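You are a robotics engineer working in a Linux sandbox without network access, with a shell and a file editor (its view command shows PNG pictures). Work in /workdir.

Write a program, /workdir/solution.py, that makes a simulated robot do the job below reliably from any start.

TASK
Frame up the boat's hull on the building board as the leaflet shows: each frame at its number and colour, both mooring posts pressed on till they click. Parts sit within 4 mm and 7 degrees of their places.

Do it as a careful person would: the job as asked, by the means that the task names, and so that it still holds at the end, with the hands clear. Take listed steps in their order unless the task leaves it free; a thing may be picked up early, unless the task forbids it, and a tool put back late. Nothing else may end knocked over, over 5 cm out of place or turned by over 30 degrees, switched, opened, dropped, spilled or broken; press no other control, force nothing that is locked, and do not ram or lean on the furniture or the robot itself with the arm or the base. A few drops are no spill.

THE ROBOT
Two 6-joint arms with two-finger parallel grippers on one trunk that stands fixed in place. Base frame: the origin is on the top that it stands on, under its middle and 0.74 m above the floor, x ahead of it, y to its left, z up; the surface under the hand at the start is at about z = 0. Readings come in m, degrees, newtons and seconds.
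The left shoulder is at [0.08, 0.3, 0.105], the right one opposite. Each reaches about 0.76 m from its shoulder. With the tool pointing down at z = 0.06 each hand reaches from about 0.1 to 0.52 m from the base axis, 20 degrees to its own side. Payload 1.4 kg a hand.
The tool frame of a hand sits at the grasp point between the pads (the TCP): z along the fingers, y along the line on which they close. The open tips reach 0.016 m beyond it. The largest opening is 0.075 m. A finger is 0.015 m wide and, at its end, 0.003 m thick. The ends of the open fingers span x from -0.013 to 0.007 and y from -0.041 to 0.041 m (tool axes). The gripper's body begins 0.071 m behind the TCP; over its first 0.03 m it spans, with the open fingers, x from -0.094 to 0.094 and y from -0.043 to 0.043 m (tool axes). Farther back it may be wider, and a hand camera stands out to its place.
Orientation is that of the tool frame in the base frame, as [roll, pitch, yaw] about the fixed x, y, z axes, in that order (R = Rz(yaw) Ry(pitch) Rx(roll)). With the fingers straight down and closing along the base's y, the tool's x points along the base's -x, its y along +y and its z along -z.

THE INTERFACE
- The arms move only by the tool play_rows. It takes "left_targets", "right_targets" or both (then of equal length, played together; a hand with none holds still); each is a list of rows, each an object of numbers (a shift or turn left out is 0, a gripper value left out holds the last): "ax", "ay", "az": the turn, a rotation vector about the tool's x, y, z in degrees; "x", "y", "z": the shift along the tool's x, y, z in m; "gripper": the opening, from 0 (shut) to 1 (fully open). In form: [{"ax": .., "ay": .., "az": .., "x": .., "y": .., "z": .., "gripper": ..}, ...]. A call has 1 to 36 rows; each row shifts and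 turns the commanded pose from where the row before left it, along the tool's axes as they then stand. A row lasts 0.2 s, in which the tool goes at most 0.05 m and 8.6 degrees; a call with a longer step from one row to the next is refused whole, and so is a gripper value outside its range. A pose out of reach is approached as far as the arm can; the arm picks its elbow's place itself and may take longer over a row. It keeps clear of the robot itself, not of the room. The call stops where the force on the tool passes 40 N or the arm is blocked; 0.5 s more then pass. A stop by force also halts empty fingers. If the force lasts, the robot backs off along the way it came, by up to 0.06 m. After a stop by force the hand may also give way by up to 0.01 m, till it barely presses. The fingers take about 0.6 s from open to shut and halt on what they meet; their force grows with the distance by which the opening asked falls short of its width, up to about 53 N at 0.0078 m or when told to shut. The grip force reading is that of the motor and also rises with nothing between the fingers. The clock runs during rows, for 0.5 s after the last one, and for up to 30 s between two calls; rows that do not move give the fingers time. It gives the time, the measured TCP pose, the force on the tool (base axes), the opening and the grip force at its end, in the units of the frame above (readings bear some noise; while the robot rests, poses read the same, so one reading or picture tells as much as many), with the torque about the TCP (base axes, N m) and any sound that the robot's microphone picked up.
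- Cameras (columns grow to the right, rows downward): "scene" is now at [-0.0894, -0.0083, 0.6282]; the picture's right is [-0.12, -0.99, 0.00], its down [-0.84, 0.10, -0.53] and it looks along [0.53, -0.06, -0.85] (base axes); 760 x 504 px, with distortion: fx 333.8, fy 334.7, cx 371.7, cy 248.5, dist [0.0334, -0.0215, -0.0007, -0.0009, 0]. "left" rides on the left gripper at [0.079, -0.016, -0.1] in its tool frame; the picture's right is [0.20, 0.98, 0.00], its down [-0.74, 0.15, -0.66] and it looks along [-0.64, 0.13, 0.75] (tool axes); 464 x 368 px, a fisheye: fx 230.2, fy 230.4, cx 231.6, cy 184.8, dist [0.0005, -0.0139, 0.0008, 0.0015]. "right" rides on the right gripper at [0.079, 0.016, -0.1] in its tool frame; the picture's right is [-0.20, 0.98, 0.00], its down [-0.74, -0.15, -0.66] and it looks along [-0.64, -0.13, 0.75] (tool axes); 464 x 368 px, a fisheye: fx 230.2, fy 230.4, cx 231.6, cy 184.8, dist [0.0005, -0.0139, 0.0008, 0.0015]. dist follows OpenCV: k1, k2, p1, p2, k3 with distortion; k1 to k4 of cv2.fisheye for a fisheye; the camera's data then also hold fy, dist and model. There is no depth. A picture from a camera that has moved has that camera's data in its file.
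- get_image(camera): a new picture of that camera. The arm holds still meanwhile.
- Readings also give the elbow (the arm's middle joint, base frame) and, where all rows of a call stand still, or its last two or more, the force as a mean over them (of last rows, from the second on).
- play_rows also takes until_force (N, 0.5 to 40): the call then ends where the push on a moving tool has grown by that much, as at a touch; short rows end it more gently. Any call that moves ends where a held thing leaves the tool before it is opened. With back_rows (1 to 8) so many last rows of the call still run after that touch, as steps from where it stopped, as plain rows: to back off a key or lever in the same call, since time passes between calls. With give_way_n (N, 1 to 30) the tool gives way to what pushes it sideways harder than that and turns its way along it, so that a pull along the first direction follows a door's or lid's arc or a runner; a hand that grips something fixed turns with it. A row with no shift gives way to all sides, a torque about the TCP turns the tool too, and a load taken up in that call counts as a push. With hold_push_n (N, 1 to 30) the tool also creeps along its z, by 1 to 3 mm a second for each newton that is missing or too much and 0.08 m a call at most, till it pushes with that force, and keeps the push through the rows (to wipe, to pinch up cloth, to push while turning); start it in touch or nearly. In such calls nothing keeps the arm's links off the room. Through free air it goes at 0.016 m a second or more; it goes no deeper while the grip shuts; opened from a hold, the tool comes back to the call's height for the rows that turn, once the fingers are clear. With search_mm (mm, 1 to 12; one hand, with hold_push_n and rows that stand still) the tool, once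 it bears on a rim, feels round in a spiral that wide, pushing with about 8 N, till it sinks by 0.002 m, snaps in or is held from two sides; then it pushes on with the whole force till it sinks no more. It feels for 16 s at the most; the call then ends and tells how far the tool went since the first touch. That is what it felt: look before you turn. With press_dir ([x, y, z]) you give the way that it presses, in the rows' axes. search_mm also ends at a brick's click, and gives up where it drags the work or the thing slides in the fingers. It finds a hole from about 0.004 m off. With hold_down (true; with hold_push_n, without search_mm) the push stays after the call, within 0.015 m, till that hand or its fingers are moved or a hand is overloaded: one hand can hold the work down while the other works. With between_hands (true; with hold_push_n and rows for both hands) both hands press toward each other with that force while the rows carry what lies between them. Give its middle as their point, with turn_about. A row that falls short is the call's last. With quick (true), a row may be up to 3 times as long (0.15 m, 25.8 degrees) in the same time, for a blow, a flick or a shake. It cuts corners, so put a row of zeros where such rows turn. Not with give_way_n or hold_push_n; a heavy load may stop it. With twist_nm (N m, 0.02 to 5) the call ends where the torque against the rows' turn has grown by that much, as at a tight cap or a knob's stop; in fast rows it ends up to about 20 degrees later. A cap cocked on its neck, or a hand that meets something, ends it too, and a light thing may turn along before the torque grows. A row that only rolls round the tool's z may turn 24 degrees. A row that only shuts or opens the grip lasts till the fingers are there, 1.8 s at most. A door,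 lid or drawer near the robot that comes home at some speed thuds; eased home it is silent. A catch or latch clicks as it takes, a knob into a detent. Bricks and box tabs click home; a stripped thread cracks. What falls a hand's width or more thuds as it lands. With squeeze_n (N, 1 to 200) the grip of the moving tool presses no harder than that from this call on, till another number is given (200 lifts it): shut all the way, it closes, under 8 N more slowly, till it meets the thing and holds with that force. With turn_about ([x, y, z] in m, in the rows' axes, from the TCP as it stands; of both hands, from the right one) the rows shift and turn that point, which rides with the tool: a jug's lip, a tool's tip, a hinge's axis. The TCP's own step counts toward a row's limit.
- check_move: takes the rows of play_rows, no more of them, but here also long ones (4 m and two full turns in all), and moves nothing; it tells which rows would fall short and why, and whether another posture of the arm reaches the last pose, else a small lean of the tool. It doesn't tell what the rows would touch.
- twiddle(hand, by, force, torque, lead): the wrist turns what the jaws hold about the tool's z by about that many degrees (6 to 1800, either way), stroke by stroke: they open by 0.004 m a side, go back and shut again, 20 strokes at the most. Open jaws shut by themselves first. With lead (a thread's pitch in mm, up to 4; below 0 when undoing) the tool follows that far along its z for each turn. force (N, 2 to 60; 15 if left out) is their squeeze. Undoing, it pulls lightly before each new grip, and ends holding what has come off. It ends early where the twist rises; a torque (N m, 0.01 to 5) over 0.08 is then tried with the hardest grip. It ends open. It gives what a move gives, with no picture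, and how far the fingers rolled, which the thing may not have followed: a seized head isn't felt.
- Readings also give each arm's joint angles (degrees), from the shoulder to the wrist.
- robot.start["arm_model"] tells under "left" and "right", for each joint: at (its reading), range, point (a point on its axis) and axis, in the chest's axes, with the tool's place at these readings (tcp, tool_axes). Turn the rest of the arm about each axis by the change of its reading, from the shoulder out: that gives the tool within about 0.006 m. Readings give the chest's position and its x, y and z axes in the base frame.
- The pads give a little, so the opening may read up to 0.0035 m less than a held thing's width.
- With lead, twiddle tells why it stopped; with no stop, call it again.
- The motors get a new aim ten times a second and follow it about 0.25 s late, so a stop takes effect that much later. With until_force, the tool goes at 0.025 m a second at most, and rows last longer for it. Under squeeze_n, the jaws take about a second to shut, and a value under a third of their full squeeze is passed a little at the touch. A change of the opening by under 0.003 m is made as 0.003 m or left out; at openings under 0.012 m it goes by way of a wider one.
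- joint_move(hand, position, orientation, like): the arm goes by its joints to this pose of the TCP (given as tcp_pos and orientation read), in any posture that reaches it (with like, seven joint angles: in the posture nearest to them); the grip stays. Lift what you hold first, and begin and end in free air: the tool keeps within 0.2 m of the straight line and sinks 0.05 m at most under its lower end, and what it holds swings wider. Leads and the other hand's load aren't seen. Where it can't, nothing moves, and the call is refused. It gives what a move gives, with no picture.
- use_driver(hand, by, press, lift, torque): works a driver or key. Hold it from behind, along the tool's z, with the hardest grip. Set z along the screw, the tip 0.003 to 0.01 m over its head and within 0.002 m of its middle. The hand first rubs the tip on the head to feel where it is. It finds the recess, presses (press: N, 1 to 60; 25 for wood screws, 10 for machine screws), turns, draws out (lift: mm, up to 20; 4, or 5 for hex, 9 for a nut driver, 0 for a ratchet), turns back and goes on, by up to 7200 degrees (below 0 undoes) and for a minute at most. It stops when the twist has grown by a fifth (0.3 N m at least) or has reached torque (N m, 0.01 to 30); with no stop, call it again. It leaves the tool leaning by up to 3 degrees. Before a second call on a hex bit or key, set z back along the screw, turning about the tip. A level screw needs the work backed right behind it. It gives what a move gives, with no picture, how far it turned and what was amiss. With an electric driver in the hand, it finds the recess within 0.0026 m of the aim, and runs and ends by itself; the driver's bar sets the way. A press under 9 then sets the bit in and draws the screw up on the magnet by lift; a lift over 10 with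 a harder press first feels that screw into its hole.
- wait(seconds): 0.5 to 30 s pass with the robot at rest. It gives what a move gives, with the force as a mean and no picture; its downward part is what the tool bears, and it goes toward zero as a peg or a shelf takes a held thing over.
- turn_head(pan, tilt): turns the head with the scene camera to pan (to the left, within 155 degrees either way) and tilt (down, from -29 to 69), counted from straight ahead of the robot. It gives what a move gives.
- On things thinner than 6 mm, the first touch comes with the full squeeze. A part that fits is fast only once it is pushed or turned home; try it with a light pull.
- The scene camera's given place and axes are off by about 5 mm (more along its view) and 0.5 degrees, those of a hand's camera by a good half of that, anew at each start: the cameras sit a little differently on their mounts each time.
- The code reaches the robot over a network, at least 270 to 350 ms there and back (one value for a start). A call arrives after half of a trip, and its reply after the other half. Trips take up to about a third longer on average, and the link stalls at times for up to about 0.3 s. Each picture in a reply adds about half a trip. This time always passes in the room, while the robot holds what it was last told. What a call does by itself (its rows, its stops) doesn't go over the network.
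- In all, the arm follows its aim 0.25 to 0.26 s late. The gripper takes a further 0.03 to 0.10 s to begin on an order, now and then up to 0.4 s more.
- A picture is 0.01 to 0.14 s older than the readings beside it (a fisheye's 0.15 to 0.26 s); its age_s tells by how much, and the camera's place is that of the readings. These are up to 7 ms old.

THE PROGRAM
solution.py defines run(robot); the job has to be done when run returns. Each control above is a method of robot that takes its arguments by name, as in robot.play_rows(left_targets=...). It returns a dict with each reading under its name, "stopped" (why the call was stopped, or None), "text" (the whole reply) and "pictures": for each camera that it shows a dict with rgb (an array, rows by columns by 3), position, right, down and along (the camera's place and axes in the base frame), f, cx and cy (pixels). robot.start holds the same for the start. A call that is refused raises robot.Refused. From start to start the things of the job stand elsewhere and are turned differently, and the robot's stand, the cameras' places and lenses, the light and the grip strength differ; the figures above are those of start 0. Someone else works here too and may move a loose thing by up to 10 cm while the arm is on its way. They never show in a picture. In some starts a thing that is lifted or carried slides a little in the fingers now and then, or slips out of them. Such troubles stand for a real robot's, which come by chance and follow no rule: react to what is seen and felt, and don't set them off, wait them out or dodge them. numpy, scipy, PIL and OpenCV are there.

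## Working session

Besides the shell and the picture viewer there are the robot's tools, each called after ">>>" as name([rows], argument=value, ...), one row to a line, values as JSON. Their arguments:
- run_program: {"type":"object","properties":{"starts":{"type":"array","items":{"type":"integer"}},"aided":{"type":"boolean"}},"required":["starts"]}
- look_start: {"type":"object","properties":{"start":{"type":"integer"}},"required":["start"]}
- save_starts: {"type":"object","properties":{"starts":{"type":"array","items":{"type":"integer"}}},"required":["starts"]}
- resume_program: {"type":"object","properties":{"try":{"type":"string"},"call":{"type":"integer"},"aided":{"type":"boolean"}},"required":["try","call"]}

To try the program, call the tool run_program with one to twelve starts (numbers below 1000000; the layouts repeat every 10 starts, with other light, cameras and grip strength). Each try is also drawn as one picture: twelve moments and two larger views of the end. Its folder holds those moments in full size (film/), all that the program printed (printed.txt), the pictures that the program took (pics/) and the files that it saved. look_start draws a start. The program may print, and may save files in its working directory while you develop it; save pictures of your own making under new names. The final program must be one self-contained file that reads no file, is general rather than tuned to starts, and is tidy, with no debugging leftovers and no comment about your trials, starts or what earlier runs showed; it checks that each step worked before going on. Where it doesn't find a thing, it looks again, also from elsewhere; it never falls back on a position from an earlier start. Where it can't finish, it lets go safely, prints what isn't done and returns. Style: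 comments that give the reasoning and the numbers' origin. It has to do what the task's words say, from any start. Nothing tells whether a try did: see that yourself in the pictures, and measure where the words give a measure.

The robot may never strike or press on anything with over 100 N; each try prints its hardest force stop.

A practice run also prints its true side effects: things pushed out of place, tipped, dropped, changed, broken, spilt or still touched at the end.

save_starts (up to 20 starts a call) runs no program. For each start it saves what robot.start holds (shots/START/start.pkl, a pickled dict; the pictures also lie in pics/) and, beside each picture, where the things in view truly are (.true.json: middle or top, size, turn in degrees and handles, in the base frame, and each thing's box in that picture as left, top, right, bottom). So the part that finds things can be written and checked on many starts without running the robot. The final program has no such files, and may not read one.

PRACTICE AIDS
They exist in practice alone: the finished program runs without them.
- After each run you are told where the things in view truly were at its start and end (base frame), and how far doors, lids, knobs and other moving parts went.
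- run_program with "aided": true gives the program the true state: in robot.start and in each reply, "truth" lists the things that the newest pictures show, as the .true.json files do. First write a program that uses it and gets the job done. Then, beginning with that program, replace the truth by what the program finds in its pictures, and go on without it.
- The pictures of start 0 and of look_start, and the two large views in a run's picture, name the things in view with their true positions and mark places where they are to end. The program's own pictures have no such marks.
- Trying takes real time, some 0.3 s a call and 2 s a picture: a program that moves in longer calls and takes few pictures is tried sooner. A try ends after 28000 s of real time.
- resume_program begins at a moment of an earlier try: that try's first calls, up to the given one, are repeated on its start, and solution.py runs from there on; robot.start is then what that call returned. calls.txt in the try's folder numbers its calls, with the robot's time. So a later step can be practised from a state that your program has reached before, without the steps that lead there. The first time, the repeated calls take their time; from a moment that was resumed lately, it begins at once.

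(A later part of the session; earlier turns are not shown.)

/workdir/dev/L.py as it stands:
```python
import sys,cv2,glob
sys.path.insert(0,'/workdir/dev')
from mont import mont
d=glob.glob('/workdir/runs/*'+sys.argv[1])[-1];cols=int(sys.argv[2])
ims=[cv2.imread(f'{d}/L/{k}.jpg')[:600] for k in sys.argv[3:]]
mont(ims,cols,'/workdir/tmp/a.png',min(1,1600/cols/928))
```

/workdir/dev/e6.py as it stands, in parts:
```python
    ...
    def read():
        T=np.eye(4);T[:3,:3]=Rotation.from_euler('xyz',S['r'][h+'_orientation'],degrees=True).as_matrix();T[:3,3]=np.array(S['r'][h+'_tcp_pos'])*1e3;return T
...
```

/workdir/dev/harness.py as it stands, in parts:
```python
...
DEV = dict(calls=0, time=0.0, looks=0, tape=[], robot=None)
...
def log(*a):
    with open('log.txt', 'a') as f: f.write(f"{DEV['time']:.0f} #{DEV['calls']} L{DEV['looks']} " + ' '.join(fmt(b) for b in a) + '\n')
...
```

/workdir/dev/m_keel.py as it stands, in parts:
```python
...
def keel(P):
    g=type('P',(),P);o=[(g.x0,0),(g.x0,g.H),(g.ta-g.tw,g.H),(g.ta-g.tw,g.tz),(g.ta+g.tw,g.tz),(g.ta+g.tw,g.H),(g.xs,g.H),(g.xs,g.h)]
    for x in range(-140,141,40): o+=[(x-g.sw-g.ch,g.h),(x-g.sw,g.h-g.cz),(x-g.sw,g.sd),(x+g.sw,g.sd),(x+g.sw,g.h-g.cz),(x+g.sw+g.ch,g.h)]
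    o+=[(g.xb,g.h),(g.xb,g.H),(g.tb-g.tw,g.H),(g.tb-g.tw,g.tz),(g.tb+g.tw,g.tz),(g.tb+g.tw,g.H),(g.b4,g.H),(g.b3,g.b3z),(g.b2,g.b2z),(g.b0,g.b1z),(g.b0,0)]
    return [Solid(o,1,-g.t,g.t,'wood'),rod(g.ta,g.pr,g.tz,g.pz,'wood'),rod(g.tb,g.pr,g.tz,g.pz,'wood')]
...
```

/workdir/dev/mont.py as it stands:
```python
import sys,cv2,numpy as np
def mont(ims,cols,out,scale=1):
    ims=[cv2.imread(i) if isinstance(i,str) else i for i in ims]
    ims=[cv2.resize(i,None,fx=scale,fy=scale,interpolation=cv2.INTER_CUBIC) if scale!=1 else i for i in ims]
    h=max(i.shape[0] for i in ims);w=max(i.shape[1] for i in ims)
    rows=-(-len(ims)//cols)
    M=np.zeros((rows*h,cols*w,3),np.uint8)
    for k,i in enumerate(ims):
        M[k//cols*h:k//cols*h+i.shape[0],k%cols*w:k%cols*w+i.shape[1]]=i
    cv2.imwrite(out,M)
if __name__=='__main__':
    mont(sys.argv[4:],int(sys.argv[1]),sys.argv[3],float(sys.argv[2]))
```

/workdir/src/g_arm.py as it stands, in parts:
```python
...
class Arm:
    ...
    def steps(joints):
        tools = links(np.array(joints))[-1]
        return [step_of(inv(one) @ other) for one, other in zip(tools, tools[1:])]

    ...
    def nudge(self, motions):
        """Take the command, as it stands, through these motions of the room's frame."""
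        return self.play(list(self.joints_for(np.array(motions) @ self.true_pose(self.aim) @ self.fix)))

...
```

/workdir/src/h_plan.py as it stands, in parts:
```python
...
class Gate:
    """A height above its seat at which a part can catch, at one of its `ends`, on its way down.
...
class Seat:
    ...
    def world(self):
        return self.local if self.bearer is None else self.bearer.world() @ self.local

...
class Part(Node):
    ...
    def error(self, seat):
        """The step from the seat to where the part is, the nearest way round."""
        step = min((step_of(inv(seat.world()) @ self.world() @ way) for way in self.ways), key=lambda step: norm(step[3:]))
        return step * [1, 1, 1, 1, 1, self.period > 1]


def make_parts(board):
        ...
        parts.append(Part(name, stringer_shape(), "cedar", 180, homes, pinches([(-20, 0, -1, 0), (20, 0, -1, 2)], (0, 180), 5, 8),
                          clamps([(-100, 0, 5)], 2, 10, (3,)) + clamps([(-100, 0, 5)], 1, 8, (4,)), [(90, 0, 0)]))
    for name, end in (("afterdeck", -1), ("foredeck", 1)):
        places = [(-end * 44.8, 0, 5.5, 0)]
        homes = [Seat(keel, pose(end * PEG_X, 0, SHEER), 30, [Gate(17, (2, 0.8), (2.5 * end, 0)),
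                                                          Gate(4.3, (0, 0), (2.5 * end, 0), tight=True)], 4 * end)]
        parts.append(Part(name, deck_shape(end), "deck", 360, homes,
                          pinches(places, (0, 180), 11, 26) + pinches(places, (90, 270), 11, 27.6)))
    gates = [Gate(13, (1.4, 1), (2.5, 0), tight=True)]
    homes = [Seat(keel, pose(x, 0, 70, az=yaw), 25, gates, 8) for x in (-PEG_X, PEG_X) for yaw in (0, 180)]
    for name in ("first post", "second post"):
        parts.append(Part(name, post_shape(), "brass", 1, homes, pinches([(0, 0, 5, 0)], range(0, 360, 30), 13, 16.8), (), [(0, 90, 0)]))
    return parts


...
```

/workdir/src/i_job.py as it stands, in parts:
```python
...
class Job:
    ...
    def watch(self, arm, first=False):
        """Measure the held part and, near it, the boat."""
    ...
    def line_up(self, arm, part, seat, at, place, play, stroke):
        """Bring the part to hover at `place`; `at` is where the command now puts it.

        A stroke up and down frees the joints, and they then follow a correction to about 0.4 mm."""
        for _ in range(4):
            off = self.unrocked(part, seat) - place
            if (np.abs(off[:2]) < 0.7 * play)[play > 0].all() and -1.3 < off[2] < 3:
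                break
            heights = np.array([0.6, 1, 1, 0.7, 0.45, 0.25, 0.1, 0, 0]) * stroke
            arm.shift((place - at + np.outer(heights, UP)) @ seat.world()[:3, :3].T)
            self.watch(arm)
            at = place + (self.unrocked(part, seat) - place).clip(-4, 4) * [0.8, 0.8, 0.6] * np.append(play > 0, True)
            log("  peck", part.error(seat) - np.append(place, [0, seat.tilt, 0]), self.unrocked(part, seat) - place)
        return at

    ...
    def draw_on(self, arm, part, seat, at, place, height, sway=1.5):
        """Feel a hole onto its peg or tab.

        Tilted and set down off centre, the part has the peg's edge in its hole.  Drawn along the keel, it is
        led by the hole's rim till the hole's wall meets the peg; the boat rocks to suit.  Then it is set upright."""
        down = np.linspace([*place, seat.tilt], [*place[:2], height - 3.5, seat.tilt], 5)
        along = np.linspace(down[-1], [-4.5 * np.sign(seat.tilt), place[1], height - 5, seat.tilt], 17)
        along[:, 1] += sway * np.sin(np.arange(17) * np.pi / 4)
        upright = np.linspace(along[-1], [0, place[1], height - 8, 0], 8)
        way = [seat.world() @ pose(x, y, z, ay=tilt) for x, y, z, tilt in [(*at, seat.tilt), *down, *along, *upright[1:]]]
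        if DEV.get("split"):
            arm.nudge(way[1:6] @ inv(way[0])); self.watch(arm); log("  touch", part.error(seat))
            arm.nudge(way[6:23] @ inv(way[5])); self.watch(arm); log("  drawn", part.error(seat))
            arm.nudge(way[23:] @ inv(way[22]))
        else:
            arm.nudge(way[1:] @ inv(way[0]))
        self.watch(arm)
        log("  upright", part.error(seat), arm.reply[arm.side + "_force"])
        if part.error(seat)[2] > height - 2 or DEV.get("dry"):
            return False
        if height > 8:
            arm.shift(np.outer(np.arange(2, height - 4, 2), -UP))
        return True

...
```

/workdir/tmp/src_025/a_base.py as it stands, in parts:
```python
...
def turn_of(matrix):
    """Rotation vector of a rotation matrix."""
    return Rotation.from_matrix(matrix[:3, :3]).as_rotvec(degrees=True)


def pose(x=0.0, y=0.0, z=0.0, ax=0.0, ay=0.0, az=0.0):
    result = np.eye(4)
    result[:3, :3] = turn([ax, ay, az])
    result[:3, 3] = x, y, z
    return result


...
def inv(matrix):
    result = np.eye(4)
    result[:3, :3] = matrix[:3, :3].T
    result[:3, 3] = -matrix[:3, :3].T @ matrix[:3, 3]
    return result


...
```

>>> resume_program(try="023_start14", call=573, aided=true)

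```text
start 14: the program ran to its end; ended at 1593 s after 326 calls; force stops 0; side effects: hf post1 is still touched; picture: runs/026_start14/film.png
truly, at the start (base frame, m): plywood keel middle [0.274, 0.208, 0.049], turned -90.0 degrees; hull frame middle [0.182, -0.176, 0.04], turned -96.0 degrees; hull frame middle [0.228, -0.181, 0.04], turned -96.0 degrees; hull frame middle [0.274, -0.186, 0.04], turned -96.0 degrees; hull frame middle [0.32, -0.191, 0.04], turned -96.0 degrees; hull frame middle [0.278, -0.333, 0.04], turned -87.0 degrees; hull frame middle [0.324, -0.331, 0.04], turned -87.0 degrees; hull frame middle [0.369, -0.329, 0.04], turned -87.0 degrees; hull frame middle [0.415, -0.326, 0.04], turned -87.0 degrees; motor bed middle [0.3, -0.508, 0.016], turned -77.0 degrees; servo bed middle [0.356, -0.45, 0.016], turned -111.0 degrees; ballast saddle middle [0.515, -0.454, 0.012], turned -84.0 degrees; deck stringer middle [0.195, 0.211, 0.023], turned -90.0 degrees; deck stringer middle [0.235, 0.205, 0.023], turned -90.0 degrees; pointed foredeck middle [0.614, -0.318, 0.008], turned -91.0 degrees; rounded afterdeck middle [0.493, 0.331, 0.008], turned -125.0 degrees
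truly, at the end (base frame, m): plywood keel middle [0.489, -0.009, 0.059], turned -90.0 degrees; hull frame middle [0.489, -0.021, 0.054], turned 0.0 degrees; hull frame middle [0.489, 0.14, 0.054], turned 0.0 degrees; hull frame middle [0.489, -0.1, 0.054], turned -180.0 degrees; hull frame middle [0.489, 0.019, 0.054], turned 0.0 degrees; hull frame middle [0.489, 0.1, 0.054], turned 0.0 degrees; hull frame middle [0.489, -0.14, 0.054], turned -1.0 degrees; hull frame middle [0.489, 0.06, 0.054], turned 0.0 degrees; hull frame middle [0.489, -0.061, 0.054], turned 0.0 degrees; motor bed middle [0.489, 0.0, 0.062], turned 90.0 degrees; servo bed middle [0.488, 0.04, 0.062], turned -90.0 degrees; ballast saddle middle [0.489, -0.041, 0.058], turned 90.0 degrees; deck stringer middle [0.513, -0.002, 0.079], turned -90.0 degrees; deck stringer middle [0.465, 0.0, 0.079], turned -90.0 degrees; pointed foredeck middle [0.489, -0.154, 0.092], turned -91.0 degrees; rounded afterdeck middle [0.489, 0.144, 0.092], turned -90.0 degrees
CRASH Mishap('the second post does not go in')
```

```bash
cd /workdir && grep "TRIAL\|touch\|drawn\|upright\|RESULT\|PLAN\|STUCK\|TEXT\|press\|MISHAP" runs/026_start14/log.txt | cut -c1-150
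```

```text
0 #574 L227 PLAN first stringer right home 25 [-19.7 -0.0 7.4] 0.81
1063 #601 L237 RESULT first stringer [-0.0 -0.9 -3.0 1.5 0.1 -0.3]
1063 #602 L237 PLAN second stringer right home 40 [-18.4 -0.0 8.1] 3.14
1118 #635 L250 RESULT second stringer [0.0 1.3 -2.7 1.1 -0.0 0.3]
1118 #636 L250 PLAN foredeck right home 30 [-44.8 -0.9 14.2] 2.67
1151 #654 L257  TRIAL foredeck 0 1.50 [2.1 0.1 13.8 0.7 4.3 0.2]
1153 #656 L258   touch [2.3 -0.5 3.2 1.9 4.5 0.2]
1158 #658 L259   drawn [0.1 -0.2 2.4 2.2 3.7 -0.1]
1161 #660 L260   upright [0.1 0.3 0.7 2.2 0.9 -0.3] [-4.6, -1.0, 1.1]
1174 #667 L263  TRIAL foredeck 0 3 [1.6 -0.1 12.9 0.1 4.1 0.1]
1175 #669 L264   touch [2.8 -0.2 3.5 2.3 4.0 0.0]
1180 #671 L265   drawn [2.1 -0.4 3.8 2.6 2.7 -0.5]
1183 #673 L266   upright [0.17 0.72 0.90 0.84 0.07 -0.47] [-4.6, -2.2, 1.2]
1192 #678 L268  TRIAL foredeck 0 1.50 [2.4 0.2 13.4 -0.1 4.0 -0.1]
1194 #680 L269   touch [2.8 -0.2 3.7 2.2 4.1 -0.1]
1199 #682 L270   drawn [-0.1 -0.3 2.6 0.5 3.2 -0.6]
1202 #684 L271   upright [0.2 0.2 0.8 1.1 0.6 -0.6] [-3.5, -1.5, 1.1]
1215 #691 L274  TRIAL foredeck 0 3 [3.0 -0.6 10.8 -0.1 3.8 -0.2]
1216 #693 L275   touch [2.5 -0.3 3.7 2.2 3.9 -0.2]
1222 #695 L276   drawn [2.2 -0.4 4.1 2.8 2.4 -0.5]
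1224 #697 L277   upright [2.0 -0.7 4.6 3.0 -0.2 -0.8] [-5.4, -2.6, 6.1]
1252 #711 L283   upright [0.4 0.5 0.9 1.5 0.6 -0.6] [-2.6, -0.9, 2.5]
1257 #715 L284 RESULT foredeck [0.6 -0.7 0.5 0.1 0.3 -1.5]
1257 #716 L284 PLAN afterdeck left home 25 [44.8 -0.4 13.9] 0.74
1298 #736 L291  TRIAL afterdeck 0 1.50 [-2.9 -0.3 11.3 -1.0 -3.6 0.0]
1300 #738 L292   touch [-3.0 0.4 3.7 0.3 -3.6 -0.3]
1305 #740 L293   drawn [-2.0 0.4 3.8 1.3 -3.0 -0.4]
1308 #742 L294   upright [-1.9 0.5 4.2 1.7 0.0 -0.3] [-6.2, 1.6, 4.6]
1320 #749 L297  TRIAL afterdeck 0 3 [-2.2 0.6 12.6 -0.3 -3.8 -0.0]
1322 #751 L298   touch [-3.5 0.4 3.6 0.4 -3.7 -0.2]
1327 #753 L299   drawn [0.0 0.3 2.9 1.7 -3.4 -0.3]
1330 #755 L300   upright [-0.1 0.8 0.4 1.4 -0.6 -0.3] [-5.0, 0.4, 1.1]
1343 #762 L303  TRIAL afterdeck 0 1.50 [-2.8 0.1 11.7 -0.4 -3.8 -0.3]
1345 #764 L304   touch [-2.6 0.3 3.6 1.7 -3.8 -0.5]
1350 #766 L305   drawn [0.1 0.2 3.0 2.0 -3.5 -0.6]
1353 #768 L306   upright [0.1 0.3 0.5 1.8 -1.0 -0.5] [-3.9, 0.2, 0.5]
1372 #779 L311  TRIAL afterdeck 0 3 [-2.3 0.5 12.5 -0.0 -3.9 -0.7]
1374 #781 L312   touch [-3.0 0.3 3.5 1.9 -3.9 -0.7]
1379 #783 L313   drawn [-2.4 0.3 3.8 2.6 -2.9 -0.6]
1382 #785 L314   upright [-2.3 0.3 4.2 2.9 -0.2 -0.6] [-4.4, 2.7, 6.9]
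1413 #801 L321   upright [0.1 0.6 0.5 2.1 -1.0 -0.4] [-2.1, 0.8, 1.5]
1418 #805 L322 RESULT afterdeck [-0.28 -0.71 -0.19 0.83 -0.33 -0.02]
1418 #806 L322 PLAN second post left home 30 [0.0 0.0 13.7] 2.07
1458 #827 L331  TRIAL second post 0 1.50 [1.8 -0.1 14.9 0.5 7.4 -0.0]
1461 #829 L332   touch [2.0 -0.4 12.9 2.5 7.3 -0.0]
1466 #831 L333   drawn [2.0 -0.1 12.9 2.9 6.1 -0.0]
1469 #833 L334   upright [1.5 0.4 12.9 3.4 -1.2 -0.0] [2.1, 0.2, 7.7]
1475 #837 L336  TRIAL second post 0 0 [3.1 -0.4 17.2 0.2 8.3 -0.0]
1478 #839 L337   touch [2.5 -0.1 12.8 2.1 8.1 -0.0]
1483 #841 L338   drawn [2.4 -0.1 12.8 2.3 6.7 -0.0]
1486 #843 L339   upright [2.6 0.1 12.8 2.9 -0.6 -0.0] [-1.5, -0.6, 3.8]
1495 #849 L342  TRIAL second post 1.20 1.50 [1.6 0.1 16.7 0.3 8.2 -0.0]
1498 #851 L343   touch [2.2 0.6 12.9 2.0 8.0 0.0]
1503 #853 L344   drawn [2.2 0.7 12.9 2.6 6.7 -0.0]
1506 #855 L345   upright [2.2 1.1 12.9 2.7 -0.8 -0.0] [-0.8, 0.4, 5.4]
1512 #859 L347  TRIAL second post -1.20 1.50 [3.5 0.3 14.8 -0.2 8.2 -0.0]
1514 #861 L348   touch [2.4 -2.0 13.0 1.9 7.9 0.0]
1519 #863 L349   drawn [1.1 1.9 13.1 1.5 6.9 -0.0]
1522 #865 L350   upright [0.9 1.8 13.0 2.4 -0.7 -0.0] [1.7, 0.2, 4.5]
1540 #874 L354   upright [1.6 0.4 12.9 2.5 -1.0 -0.0] [2.0, 0.5, 8.8]
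1557 #882 L358   upright [0.9 1.0 13.0 2.6 -0.7 -0.0] [1.5, 0.3, 8.8]
1574 #890 L362   upright [1.7 1.4 13.0 2.6 -0.6 -0.0] [2.0, 0.6, 9.0]
1591 #898 L366   upright [0.6 -1.2 12.9 2.7 -0.3 -0.0] [1.3, 1.6, 8.4]
1593 #899 L366 MISHAP the second post does not go in
```

```bash
cd /workdir && python3 - <<'E'
p='src/i_job.py'; s=open(p).read()
a=s.index('        down = np.linspace([*place, seat.tilt]'); b=s.index('        self.watch(arm)\n        log("  upright"')
s=s[:a]+'''        y, way = place[1], np.sign(seat.tilt)
        push, pull = DEV.get("push", 2), DEV.get("pull", 10)
        down = np.linspace([*place, seat.tilt], [*place[:2], height - push, seat.tilt], 5)
        along = np.linspace(down[-1], [-pull * way, y, height - push - 1, seat.tilt], 17)
        along[:, 1] += sway * np.sin(np.arange(17) * np.pi / 4)
        back = np.linspace(along[-1], [-way, y, height - 5, seat.tilt], 6)
        upright = np.linspace(back[-1], [0, y, height - 8, 0], 8)
        way = [seat.world() @ pose(x, y, z, ay=tilt) for x, y, z, tilt in [(*at, seat.tilt), *down, *along, *back[1:], *upright[1:]]]
        if DEV.get("split"):
            arm.nudge(way[1:6] @ inv(way[0])); self.watch(arm); log("  touch", part.error(seat), turn_of(self.keel.local)[0], arm.reply[arm.side + "_force"])
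            arm.nudge(way[6:23] @ inv(way[5])); self.watch(arm); log("  drawn", part.error(seat), turn_of(self.keel.local)[0], arm.reply[arm.side + "_force"])
            arm.nudge(way[23:28] @ inv(way[22])); self.watch(arm); log("  back", part.error(seat), turn_of(self.keel.local)[0], arm.reply[arm.side + "_force"])
            arm.nudge(way[28:] @ inv(way[27]))
        else:
            arm.nudge(way[1:] @ inv(way[0]))
'''+s[b:]
open(p,'w').write(s)
p='src/h_plan.py'; s=open(p).read()
s=s.replace("gates = [Gate(13, (1.4, 1), (2.5, 0), tight=True)]","gates = [Gate(13, (1.4, 1), (3, 0), tight=True)]").replace("25, gates, 8) for x in","25, gates, 12) for x in")
open(p,'w').write(s)
E
cat > dev/hook_tilt.py <<'E'

# experiment: the tilted way into a tight fit
_insert = Job.insert; _draw = Job.draw_on
def insert(self, arm, part, seat):
    if part in self.posts or part in self.steps[4]:
      for trials in ([[(0, 0, 2, 10), (1.2, 0, 2, 10), (-1.2, 0, 2, 10), (0, 0, 1.2, 9)], [(0, 1.5, 3, 14), (0, 1.5, 2, 10), (1.2, 0, 3, 14), (-1.2, 0, 3, 14)]] if part in self.posts else [[(0, 1.5, 2, 10), (0, 1.5, 2, 10), (0, 0, 2, 10), (0, 1.5, 3, 14)]]):
        DEV['dry'] = DEV['split'] = True
        def draw(self, arm, part, seat, at, place, height):
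            dy, sway, DEV['push'], DEV['pull'] = t = trials.pop(0); log(' TRIAL', part.name, t, part.error(seat))
            place = place * [1, 0, 1] + [0, dy, 0] if part in self.posts else place
            return _draw(self, arm, part, seat, at, place, height, sway)
        Job.draw_on = draw
        _lower = Job.lower
        Job.lower = lambda self, arm, part, seat, catches: _lower(self, arm, part, seat, [0] * len(catches))
        try: _insert(self, arm, part, seat)
        except Mishap as m: log(' (dry)', m)
        Job.lower = _lower
        Job.draw_on = _draw; DEV['dry'] = DEV['split'] = False; DEV['push'], DEV['pull'] = 2, 10
    return _insert(self, arm, part, seat)
Job.insert = insert
_build = Job.build
def build(self):
    self.steps[3] = []
    _build(self)
Job.build = build
E
./mk.sh dev/hook_tilt.py
```

```text
(no output)
```

>>> resume_program(try="023_start14", call=573, aided=true)

```text
start 14: the program ran to its end; ended at 1677 s after 378 calls; force stops 0; side effects: hf post2 is still touched; picture: runs/027_start14/film.png
truly, at the start (base frame, m): plywood keel middle [0.274, 0.208, 0.049], turned -90.0 degrees; hull frame middle [0.182, -0.176, 0.04], turned -96.0 degrees; hull frame middle [0.228, -0.181, 0.04], turned -96.0 degrees; hull frame middle [0.274, -0.186, 0.04], turned -96.0 degrees; hull frame middle [0.32, -0.191, 0.04], turned -96.0 degrees; hull frame middle [0.278, -0.333, 0.04], turned -87.0 degrees; hull frame middle [0.324, -0.331, 0.04], turned -87.0 degrees; hull frame middle [0.369, -0.329, 0.04], turned -87.0 degrees; hull frame middle [0.415, -0.326, 0.04], turned -87.0 degrees; motor bed middle [0.3, -0.508, 0.016], turned -77.0 degrees; servo bed middle [0.356, -0.45, 0.016], turned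 -111.0 degrees; ballast saddle middle [0.515, -0.454, 0.012], turned -84.0 degrees; deck stringer middle [0.195, 0.211, 0.023], turned -90.0 degrees; deck stringer middle [0.235, 0.205, 0.023], turned -90.0 degrees; pointed foredeck middle [0.614, -0.318, 0.008], turned -91.0 degrees; rounded afterdeck middle [0.493, 0.331, 0.008], turned -125.0 degrees
truly, at the end (base frame, m): plywood keel middle [0.489, -0.008, 0.059], turned -90.0 degrees; hull frame middle [0.489, -0.02, 0.054], turned 0.0 degrees; hull frame middle [0.489, 0.141, 0.054], turned -1.0 degrees; hull frame middle [0.489, -0.1, 0.054], turned 180.0 degrees; hull frame middle [0.489, 0.02, 0.054], turned -1.0 degrees; hull frame middle [0.489, 0.101, 0.054], turned 0.0 degrees; hull frame middle [0.489, -0.139, 0.054], turned 0.0 degrees; hull frame middle [0.489, 0.061, 0.054], turned 0.0 degrees; hull frame middle [0.489, -0.06, 0.054], turned 0.0 degrees; motor bed middle [0.489, 0.0, 0.062], turned 90.0 degrees; servo bed middle [0.489, 0.041, 0.062], turned -90.0 degrees; ballast saddle middle [0.489, -0.04, 0.058], turned 90.0 degrees; deck stringer middle [0.196, 0.211, 0.023], turned -90.0 degrees; deck stringer middle [0.236, 0.205, 0.023], turned -90.0 degrees; pointed foredeck middle [0.489, -0.153, 0.092], turned -92.0 degrees; rounded afterdeck middle [0.489, 0.146, 0.092], turned -90.0 degrees
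CRASH Mishap('the first post does not go in')
```

```bash
cd /workdir; grep "TRIAL\|touch\|drawn\| back\|upright\|RESULT\|PLAN\|STUCK\|TEXT\|press\|MISHAP" runs/027_start14/log.txt | cut -d' ' -f3- | cut -c1-150
```

```text
L227 PLAN foredeck right home 30 [-44.8 -0.9 14.2] 0.84
L233  TRIAL foredeck (0,1.50,2,10) [3.0 -0.3 12.2 0.3 4.3 -0.3]
L234   touch [2.8 0.1 4.7 1.8 4.4 -0.2] -0.97 [1.5, 2.1, 3.6]
L235   drawn [-4.0 -0.2 5.4 1.4 3.7 -0.2] -0.41 [-3.1, -2.2, -0.7]
L236   back [-4.0 0.3 5.0 3.0 4.4 -0.3] -1.39 [0.1, 2.9, 5.4]
L237   upright [-3.5 0.1 4.7 3.2 1.3 -0.5] [-5.2, -0.2, 5.7]
L241  TRIAL foredeck (0,1.50,2,10) [2.3 -0.8 10.9 0.2 4.2 -0.2]
L242   touch [2.3 -0.1 3.8 1.8 4.3 -0.1] -0.93 [3.1, 1.3, 2.4]
L243   drawn [-4.1 -0.3 5.4 2.3 3.5 -0.1] -1.21 [-2.6, -2.6, -0.2]
L244   back [-3.9 0.1 5.1 2.9 4.5 -0.3] -1.31 [0.0, 3.4, 7.7]
L245   upright [-3.6 -0.1 4.7 3.1 1.2 -0.2] [-1.2, 2.0, 9.0]
L248  TRIAL foredeck (0,0,2,10) [2.9 -0.5 12.4 -0.1 4.0 0.1]
L249   touch [1.8 -0.2 5.0 2.0 4.2 0.1] -1.17 [2.2, 0.9, 3.4]
L250   drawn [-6.2 -0.3 6.1 2.4 3.6 -0.2] -1.22 [-3.6, -3.2, -2.2]
L251   back [-5.6 -0.1 5.4 2.8 4.5 -0.1] -1.25 [1.1, 4.1, 5.0]
L252   upright [-5.0 -0.2 4.8 3.1 1.4 -0.3] [-5.0, 0.2, 4.8]
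L256  TRIAL foredeck (0,1.50,3,14) [1.9 -0.4 12.8 -0.3 3.6 -0.4]
L257   touch [2.9 -0.3 4.0 1.4 3.7 -0.5] -0.68 [1.3, 0.7, 1.9]
L258   drawn [-6.3 -0.1 5.1 1.7 2.5 -0.7] -0.74 [-3.5, -3.6, -0.9]
L259   back [-5.6 0.2 5.0 2.7 3.9 -0.8] -1.30 [0.1, 3.3, 7.4]
L260   upright [-5.2 0.1 4.6 2.8 0.7 -0.9] [-5.0, 0.0, 6.4]
L266   upright [-5.1 -0.1 4.8 3.0 1.5 -0.6] [-4.7, -0.3, 4.9]
L272   upright [0.3 -0.4 0.8 2.4 0.6 -0.9] [-3.9, -1.7, 3.2]
L273 RESULT foredeck [0.5 -1.2 0.3 2.7 0.3 -1.1]
L273 PLAN afterdeck left home 25 [44.8 -0.4 13.9] 0.74
L280  TRIAL afterdeck (0,1.50,2,10) [-3.0 -0.3 10.8 -0.8 -3.6 0.1]
L281   touch [-3.4 -0.6 5.0 0.4 -3.7 -0.2] -0.47 [0.8, -1.6, 1.9]
L282   drawn [1.3 0.1 5.1 1.1 -2.7 -0.5] -0.94 [-2.1, 2.7, 1.2]
L283   back [1.2 0.4 5.0 1.8 -3.7 -0.6] -1.12 [1.4, -1.7, 9.0]
L284   upright [0.9 0.4 4.4 2.0 -0.5 -0.5] [-5.7, 1.3, 7.4]
L290  TRIAL afterdeck (0,1.50,2,10) [-2.3 0.3 12.2 -0.1 -4.4 -0.4]
L291   touch [-2.8 0.3 5.0 1.7 -4.4 -0.6] -1.02 [2.3, -1.4, 4.2]
L292   drawn [1.5 0.2 5.2 2.1 -3.2 -0.7] -1.14 [-3.1, 2.6, 0.6]
L293   back [1.5 0.3 5.1 2.6 -4.3 -0.9] -1.21 [0.7, -2.2, 9.4]
L294   upright [1.2 0.4 4.6 2.8 -1.0 -0.6] [-4.7, 0.4, 6.2]
L298  TRIAL afterdeck (0,0,2,10) [-2.3 -0.0 11.9 0.0 -3.7 -0.2]
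L299   touch [-3.4 0.0 4.0 1.7 -3.7 -0.0] -0.95 [3.0, 0.2, 4.6]
L300   drawn [0.8 0.1 4.2 2.1 -2.3 -0.3] -0.98 [-3.6, 3.9, -0.8]
L301   back [-0.0 0.3 1.3 2.3 -3.2 -0.2] -0.97 [2.8, -1.8, 6.1]
L302   upright [-0.1 0.2 0.5 2.4 -0.5 -0.4] [-1.6, -0.6, 4.6]
L305  TRIAL afterdeck (0,1.50,3,14) [-2.9 -0.4 11.3 -0.5 -4.2 -0.4]
L306   touch [-3.5 0.3 3.7 1.7 -4.1 -0.6] -1.00 [2.6, -1.1, 5.5]
L307   drawn [0.2 0.1 2.7 0.5 -2.1 -0.4] 0.02 [-3.5, 5.4, -2.4]
L308   back [-0.1 0.3 1.6 1.9 -4.1 -0.4] -0.92 [1.9, -3.6, 4.7]
L309   upright [-0.4 0.3 0.6 2.2 -0.8 -0.5] [-4.8, 1.0, 1.8]
L314   upright [-0.1 0.3 0.6 2.6 -0.9 -0.5] [-3.9, 0.7, 1.8]
L315 RESULT afterdeck [-0.5 -1.0 -0.1 0.9 -0.4 0.2]
L315 PLAN first post left home 30 [0.0 0.0 13.7] 1.94
L321  TRIAL first post (0,0,2,10) [2.2 -0.3 15.8 0.5 12.0 -0.0]
L322   touch [2.6 0.4 13.1 0.9 12.0 -0.0] -0.22 [3.5, -0.6, 0.6]
L323   drawn [2.0 0.8 13.2 2.7 9.3 -0.0] -1.35 [2.8, -4.2, 3.9]
L324   back [1.7 0.7 13.2 2.8 10.7 -0.0] -1.32 [-4.6, 0.5, 0.0]
L325   upright [1.2 0.7 13.2 3.3 -1.4 -0.0] [0.7, 0.3, 8.5]
L328  TRIAL first post (1.20,0,2,10) [3.0 -0.3 15.7 0.1 12.1 -0.0]
L329   touch [2.9 0.3 13.0 1.5 11.9 -0.0] -0.95 [1.7, -0.4, 3.8]
L330   drawn [2.8 0.5 13.0 2.1 9.4 -0.0] -1.32 [2.5, -4.1, 7.0]
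L331   back [2.7 0.5 13.1 2.5 10.3 -0.0] -1.34 [-3.5, 0.6, 3.5]
L332   upright [2.4 0.8 13.2 2.6 -1.3 -0.0] [1.6, 0.2, 11.0]
L334  TRIAL first post (-1.20,0,2,10) [3.1 0.4 15.0 -0.1 12.5 -0.0]
L335   touch [2.8 -1.7 13.0 0.9 12.3 0.0] -0.62 [3.6, -1.3, 4.3]
L336   drawn [1.3 -1.0 13.4 2.0 9.8 -0.0] -1.23 [1.1, -3.4, 3.0]
L337   back [0.6 -1.0 13.6 2.2 11.3 -0.0] -1.22 [-4.6, 1.5, -0.4]
L338   upright [0.4 -0.7 13.3 2.5 -0.7 0.0] [0.5, 0.1, 7.0]
L340  TRIAL first post (0,0,1.20,9) [3.6 -0.6 14.0 -0.1 12.3 -0.0]
L341   touch [3.0 0.5 13.2 -0.1 12.5 -0.0] 0.12 [2.8, -1.8, 1.5]
L342   drawn [0.1 1.2 13.7 1.6 10.4 -0.0] -0.95 [3.7, -3.0, 4.4]
L343   back [0.1 1.3 13.7 1.7 11.1 -0.0] -0.90 [-3.3, 0.9, 0.3]
L344   upright [-0.7 1.2 13.4 2.3 -0.6 0.0] [2.3, -0.8, 8.1]
L349  TRIAL first post (0,1.50,3,14) [2.3 0.6 16.6 0.5 12.3 -0.0]
L350   touch [2.6 -0.2 13.0 2.3 12.3 0.0] -1.15 [3.3, 0.6, 5.0]
L351   drawn [2.1 0.1 13.2 2.4 9.0 -0.0] -0.90 [-1.0, -2.9, 3.4]
L352   back [0.9 0.2 13.5 3.0 11.6 -0.0] -1.29 [-4.4, 2.2, 2.0]
L353   upright [0.4 0.2 13.4 3.6 -0.2 0.0] [1.8, 0.9, 8.9]
L359  TRIAL first post (0,1.50,2,10) [2.7 0.3 14.0 -0.0 12.3 -0.0]
L360   touch [2.8 -0.9 13.1 1.0 12.0 -0.0] -0.62 [3.1, -0.8, 3.2]
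L361   drawn [-0.4 1.7 13.6 1.5 10.1 -0.0] -0.15 [-2.8, -1.1, 0.5]
L362   back [-0.8 1.6 13.9 2.2 11.4 -0.0] -0.67 [-4.0, 1.3, 0.7]
L363   upright [-1.3 1.4 13.4 2.4 -0.3 0.0] [1.1, -0.2, 2.8]
L365  TRIAL first post (1.20,0,3,14) [3.8 -0.6 16.2 0.1 12.5 -0.0]
L366   touch [3.4 0.3 12.9 1.6 12.3 -0.0] -0.81 [2.7, -0.8, 4.6]
L367   drawn [-0.7 1.4 13.6 2.2 9.7 -0.0] -1.24 [3.9, -4.0, 4.6]
L368   back [-1.5 1.9 14.0 2.7 11.6 -0.0] -1.21 [-4.2, 2.3, 0.9]
L369   upright [-2.0 1.9 13.3 2.7 -0.4 0.0] [1.7, 0.7, 7.2]
L373  TRIAL first post (-1.20,0,3,14) [2.3 0.6 15.7 0.2 12.0 -0.0]
L374   touch [2.4 -0.6 13.2 2.2 11.9 0.0] -1.09 [3.7, -0.3, 5.3]
L375   drawn [1.5 -0.4 13.5 2.6 8.7 -0.0] -1.21 [1.8, -4.7, 5.6]
L376   back [1.2 -0.5 13.5 2.8 10.8 -0.0] -1.25 [-5.0, 1.6, 0.5]
L377   upright [1.1 -0.3 13.2 3.0 -1.0 0.0] [2.2, 0.6, 6.7]
L381   upright [-0.9 3.4 13.3 3.4 -0.6 0.0] [1.5, 1.0, 7.9]
L385   upright [-1.9 2.5 13.4 2.5 -0.5 -0.0] [1.6, 0.7, 5.6]
L392   upright [0.2 4.2 13.4 2.6 -0.5 0.0] [3.1, 0.4, 7.7]
L399   upright [0.4 1.4 13.4 3.0 -0.5 0.0] [1.9, 0.5, 6.6]
L399 MISHAP the first post does not go in
```

```bash
cd /workdir && cat dev/Z.py && python3 dev/L.py 027_start14 2 321 322 && python3 -c "
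import cv2; print(cv2.imread('tmp/a.png').shape)"
```

```text
import sys,cv2,glob
sys.path.insert(0,'/workdir/dev')
from mont import mont
# Z.py RUN cols x0,y0,x1,y1 scale n...
d=glob.glob('/workdir/runs/*'+sys.argv[1])[-1];cols=int(sys.argv[2]);x0,y0,x1,y1=map(int,sys.argv[3].split(','));sc=float(sys.argv[4])
ims=[cv2.putText(cv2.resize(cv2.imread(f'{d}/L/{k}.jpg')[y0:y1,x0:x1],None,fx=sc,fy=sc,interpolation=cv2.INTER_CUBIC),k,(5,22),0,0.8,(0,255,255),2) for k in sys.argv[5:]]
mont(ims,cols,'/workdir/tmp/a.png',1)
(517, 1600, 3)
```

View /workdir/tmp/a.png

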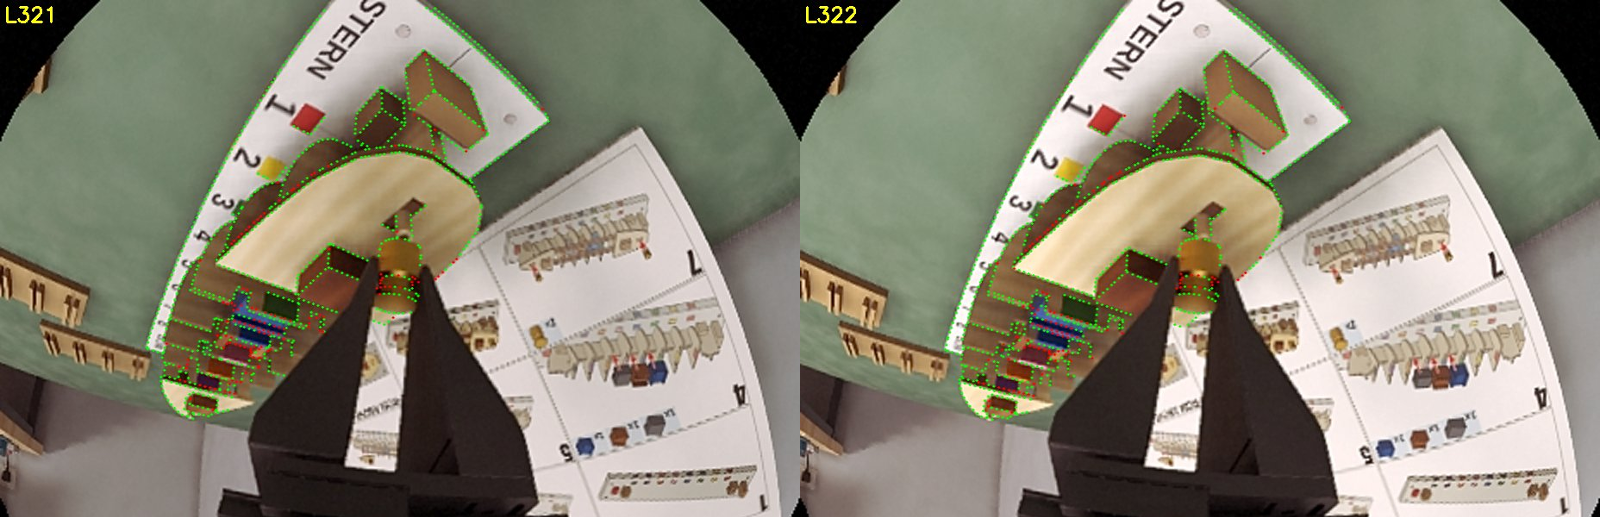

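```bash
cd /workdir && cat dev/ck.py dev/tape.py; ls runs/027_start14/*.pkl; grep -n "PLAN\|press\|RESULT\|down\|snap" runs/024_start14/log.txt | tail -22 | cut -c1-160; awk '/PLAN .* post/{on=1} on&&/peck|gate|STUCK/' runs/024_start14/log.txt | cut -d' ' -f3-10 | awk '{printf "%s | ", $0} NR%3==0{print ""}' | head -50
```

```text
# load checkpoints / replay looks offline
from tape import *
def log(*a): pass
import dv as _dv
for _f in sorted(glob.glob("/workdir/src/[i-z]_*.py")): exec(open(_f).read())
class Un(pickle.Unpickler):
    def persistent_load(self, n): return globals()[n]
def cks(run):
    d=glob.glob('/workdir/runs/*'+run)[-1]
    return sorted(glob.glob(d+'/ck_*.pkl'),key=lambda f:float(os.path.basename(f).split('_')[1]))
def job_of(f): return Un(open(f,'rb')).load()[0]
def viewof(job,arm,pic):
    j=solve(inv(arm.foot)@camera_pose(pic)@inv(arm.mount))
    tool=Node(arm.true_pose(j),[3,3,3,1,1,1]);return View(pic,Node(arm.camera.local,None,tool)),tool
from dv import *
def tape(run):
    d=glob.glob('/workdir/runs/*'+run)[-1];out=[]
    with open(d+'/tape.pkl','rb') as f:
        while True:
            try: out.append(pickle.load(f))
            except EOFError: return out
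def joints(T,h):
    foot=pose(60,300 if h=='left' else -300);C=toolpose(T[0][2],h);out=[]
    for i,(n,kw,r) in enumerate(T):
        if n=='get_image':
            if kw['camera']==h: out.append((i,'pic',None,solve(inv(foot)@campose(r['pictures'][h])@inv(inv(toolpose(T[0][2],h))@campose(T[0][2]['pictures'][h]))),None))
            continue
        if h+'_targets' not in kw: continue
        for row in kw[h+'_targets']: C=C@pose(*[row.get(k,0)*s for k,s in zip(('x','y','z','ax','ay','az'),(1e3,1e3,1e3,1,1,1))])
        R=toolpose(r,h);out.append((i,len(kw[h+'_targets']),solve(inv(foot)@C),solve(inv(foot)@R),R[:3,3]-C[:3,3],r[h+'_force']))
        if r['stopped']: C=R
    return out
if __name__=='__main__':
    last=None
    for o in joints(tape(sys.argv[1]),sys.argv[2]):
        if int(sys.argv[3])<=o[0]<=int(sys.argv[4]):
            if o[1]=='pic': print('     pic moved',o[3]-last[3]) if abs(o[3]-last[3]).max()>0.12 else 0
            else: print(o[0],o[1],o[2].round(0),'dcmd',o[2]-last[2],'lag',o[3]-o[2],o[4].round(1),o[5])
        if o[1]!='pic': last=o
runs/027_start14/ck_1019.8_-548_5426_1967_4683_-30_1109.pkl
runs/027_start14/ck_1202.4_-549_5421_1965_4918_-1232_1441.pkl
runs/027_start14/ck_1376.3_4928_1274_1420_-573_-5357_2000.pkl
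runs/027_start14/tape.pkl
2:0 #574 L227 PLAN first stringer right home 25 [-19.7 -0.0 7.4] 0.81
26:1063 #599 L237   down [0.5 -4.0 -2.1 -0.7 3.1 -0.6]
28:1068 #603 L238 RESULT first stringer [-0.0 -1.0 -2.4 1.1 0.1 -0.3]
30:1068 #604 L238 PLAN second stringer right home 40 [-18.4 -0.0 8.1] 2.95
58:1114 #631 L249   down [-1.0 2.8 -1.3 0.9 2.4 -0.3]
60:1119 #635 L250 RESULT second stringer [-0.0 0.6 -2.1 0.8 0.0 0.0]
62:1119 #636 L250 PLAN foredeck right home 30 [-44.8 -0.9 14.2] 5.17
276:1439 #831 L344   down [0.01 -0.26 -0.26 0.61 0.17 0.13]
278:1443 #835 L345 RESULT foredeck [0.28 -0.30 0.27 -0.05 0.18 -0.54]
280:1443 #836 L345 PLAN afterdeck left home 25 [44.8 -0.4 13.9] 1.33
301:1491 #860 L353   down [0.4 0.3 -0.1 1.3 -0.4 -0.4]
303:1495 #864 L354 RESULT afterdeck [-0.24 0.23 0.09 -0.07 -0.19 -0.08]
305:1495 #865 L354 PLAN second post left home 25 [0.3 0.0 13.4] 1.80
548:1842 #1081 L459   TEXT ['heard: snap']
549:1842 #1081 L459   press 3 [-1.9 -0.5 0.6 0.1 -0.4 -0.0] [-2.0, 1.4, 17.2]
550:1843 #1082 L459   press 6 [-1.4 -0.5 -0.4 0.1 -0.3 -0.0] [-5.4, 3.3, 20.3]
551:1845 #1083 L459   press 9 [-2.2 0.0 -3.5 0.0 0.1 -0.0] [-5.1, 1.8, 24.1]
552:1846 #1084 L459   press 12 [-2.9 -1.4 -8.0 -0.3 0.4 -0.0] [-7.4, 3.1, 26.5]
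553:1847 #1085 L459   press 15 [-3.1 -1.1 -9.3 -0.5 0.5 -0.0] [-7.9, 3.2, 31.5]
554:1848 #1086 L459   press 18 [-3.0 -1.5 -10.6 -0.8 0.5 -0.0] [-6.8, 2.7, 38.3]
555:1849 #1087 L459   press 21 [-2.5 -1.5 -15.5 -1.0 0.8 0.0] [-7.9, 2.8, 36.1]
557:1851 #1088 L459   press 24 [0.5 -1.1 -6.1 -0.8 -0.6 0.0] [-3.9, 1.5, 13.2]
L361   peck [0.2 0.5 3.5 0.5 | L362   peck [0.4 0.6 0.5 0.5 | L363   peck [-0.6 0.3 0.0 0.8 | 
L364   peck [0.1 0.9 0.1 0.5 | L364   gate 11 [2.8 -0.0 12.1 | L365   STUCK [0.1 0.7 13.1 1.4 | 
L366   peck [0.2 1.2 1.0 0.5 | L367   peck [-0.2 -0.4 0.1 0.7 | L367   gate 11 [1.7 1.0 11.8 | 
L368   STUCK [-0.0 -0.5 13.0 1.6 | L369   peck [0.7 -0.8 0.1 1.3 | L370   peck [0.6 -0.4 -0.0 0.7 | 
L371   peck [0.2 -0.3 -0.0 1.1 | L371   gate 11 [1.1 1.4 11.7 | L372   STUCK [0.1 0.6 13.1 1.6 | 
L373   peck [-0.6 1.5 0.1 0.5 | L374   peck [-0.2 -0.5 -0.1 0.9 | L374   gate 11 [1.4 -0.4 11.7 | 
L375   STUCK [-0.4 -1.6 13.0 1.6 | L376   peck [0.7 -0.4 0.1 0.5 | L377   peck [0.1 -0.5 0.1 1.3 | 
L377   gate 11 [1.6 0.5 11.9 | L378   STUCK [1.3 -0.6 13.1 1.7 | L379   peck [-0.4 -0.5 -0.1 1.2 | 
L379   gate 11 [-0.7 -0.3 11.7 | L380   STUCK [-1.3 -0.5 12.9 1.6 | L381   peck [0.3 -0.3 0.2 1.2 | 
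L381   gate 11 [1.8 0.8 12.1 | L382   STUCK [1.4 0.7 13.2 1.4 | L383   peck [0.2 1.7 -0.0 1.2 | 
L384   peck [0.4 0.7 -0.0 1.4 | L385   peck [-0.2 -0.1 0.1 1.5 | L385   gate 11 [-0.4 -1.3 12.0 | 
L386   STUCK [-1.2 -1.2 13.0 1.7 | L387   peck [-0.2 -0.2 0.2 1.5 | L387   gate 11 [1.9 -2.2 12.1 | 
L388   STUCK [1.0 -1.3 13.1 1.7 | L389   peck [1.1 -2.4 -0.1 0.7 | L390   peck [0.1 -1.3 -0.0 1.2 | 
L391   peck [1.2 -0.4 0.4 0.4 | L392   peck [0.2 -0.0 0.0 1.1 | L392   gate 11 [-0.1 0.6 12.0 | 
L393   STUCK [-0.7 0.9 12.9 1.4 | L397   peck [-1.2 -0.2 0.3 1.0 | L398   peck [1.4 0.9 1.5 0.4 | 
L399   peck [-0.33 0.49 0.25 0.79 | L399   gate 11 [1.4 2.3 12.4 | L400   STUCK [-0.3 2.5 13.2 1.5 | 
L401   peck [-0.1 0.4 2.3 0.4 | L401   gate 11 [1.6 -0.6 12.3 | L402   STUCK [-0.4 -1.8 13.0 1.7 | 
L403   peck [-0.61 -0.76 0.30 0.77 | L404   peck [0.4 -1.2 0.1 1.1 | L405   peck [-0.8 0.2 0.2 1.1 | 
L406   peck [1.0 1.2 0.1 1.1 | L406   gate 11 [3.8 0.7 12.1 | L407   STUCK [2.8 1.1 13.3 1.4 | 
L408   peck [-1.3 -0.3 -0.8 0.3 | L409   peck [1.5 0.5 1.6 0.2 | L410   peck [-1.1 -0.4 -1.9 0.2 | 
L411   peck [1.2 0.1 1.1 0.1 | L411   gate 11 [0.9 0.7 12.0 | L412   STUCK [-1.2 0.1 13.0 1.4 | 
L413   peck [-1.1 0.5 0.3 0.5 | L414   peck [0.01 0.35 0.20 0.38 | L414   gate 11 [1.9 1.0 12.2 | 
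L415   STUCK [0.1 0.3 13.1 1.4 | L416   peck [-0.4 -0.2 0.3 0.8 | L416   gate 11 [1.0 1.1 12.1 | 
L417   STUCK [-0.2 0.7 13.0 1.4 | L418   peck [-0.3 0.0 0.3 1.1 | L418   gate 11 [0.5 -0.6 12.4 | 
L419   STUCK [-0.1 -1.0 13.0 1.6 | L420   peck [1.1 -0.0 1.0 0.4 | L421   peck [-0.3 -0.6 0.1 1.3 | 
L421   gate 11 [1.4 -0.3 12.1 | L422   STUCK [0.8 -0.5 13.1 1.5 | L423   peck [0.9 -0.3 1.0 0.3 | 
L424   peck [-2.1 -0.7 -1.6 0.5 | L425   peck [1.2 -0.1 0.2 1.0 | L426   peck [-0.2 0.3 0.3 1.0 | 
L426   gate 11 [-0.4 0.2 12.2 | L427   STUCK [-1.1 0.3 13.1 1.4 | L428   peck [0.08 0.20 0.25 0.58 | 
L428   gate 11 [3.2 1.7 12.3 | L429   STUCK [1.1 1.2 13.2 1.4 | L432   gate 11 [1.1 -0.5 12.4 | 
L433   STUCK [-1.5 -1.2 13.1 1.1 | L434   peck [-1.2 0.7 3.6 0.1 | L435   peck [-0.45 0.88 0.57 0.14 | 
L436   peck [0.8 1.0 2.2 0.1 | L437   peck [-0.8 -0.4 0.3 0.9 | L437   gate 11 [1.0 -1.0 12.4 | 
L438   STUCK [0.4 -1.5 13.0 1.3 | L439   peck [0.1 -1.4 0.3 0.5 | L440   peck [0.23 -0.49 0.32 0.20 | 
L440   gate 11 [1.2 1.2 12.3 | L441   STUCK [-0.7 0.5 13.0 1.3 | L442   peck [0.22 -0.64 0.28 0.43 | 
L443   peck [0.65 0.46 0.59 0.18 | L444   peck [-1.4 0.2 0.2 0.9 | L445   peck [-0.5 0.8 0.3 0.8 | 
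L445   gate 11 [0.4 2.7 12.4 | L446   STUCK [-0.3 2.9 13.1 1.3 | L447   peck [-0.0 1.2 0.2 1.1 | 
L448   peck [-0.3 0.6 0.2 1.3 | L449   peck [0.3 0.1 0.4 0.9 | L449   gate 11 [1.5 -1.5 12.5 | 
L450   STUCK [0.4 -2.0 13.1 1.7 | L451   peck [0.6 -1.4 0.2 1.2 | L452   peck [-0.4 -1.5 0.3 1.1 | 
L453   peck [-0.5 -1.0 0.3 1.0 | L454   peck [0.2 -0.2 0.2 1.1 | L454   gate 11 [3.0 -0.8 11.9 | 
L455   STUCK [2.3 -0.2 13.2 1.3 | L456   peck [0.6 -0.7 0.2 1.0 | L457   peck [-0.9 -0.3 -1.9 0.3 | 
L458   peck [1.2 0.2 0.3 0.9 | L459   peck [-1.2 -0.1 -3.3 0.1 | L459   gate 11 [-2.2 -0.3 5.8 | 
```

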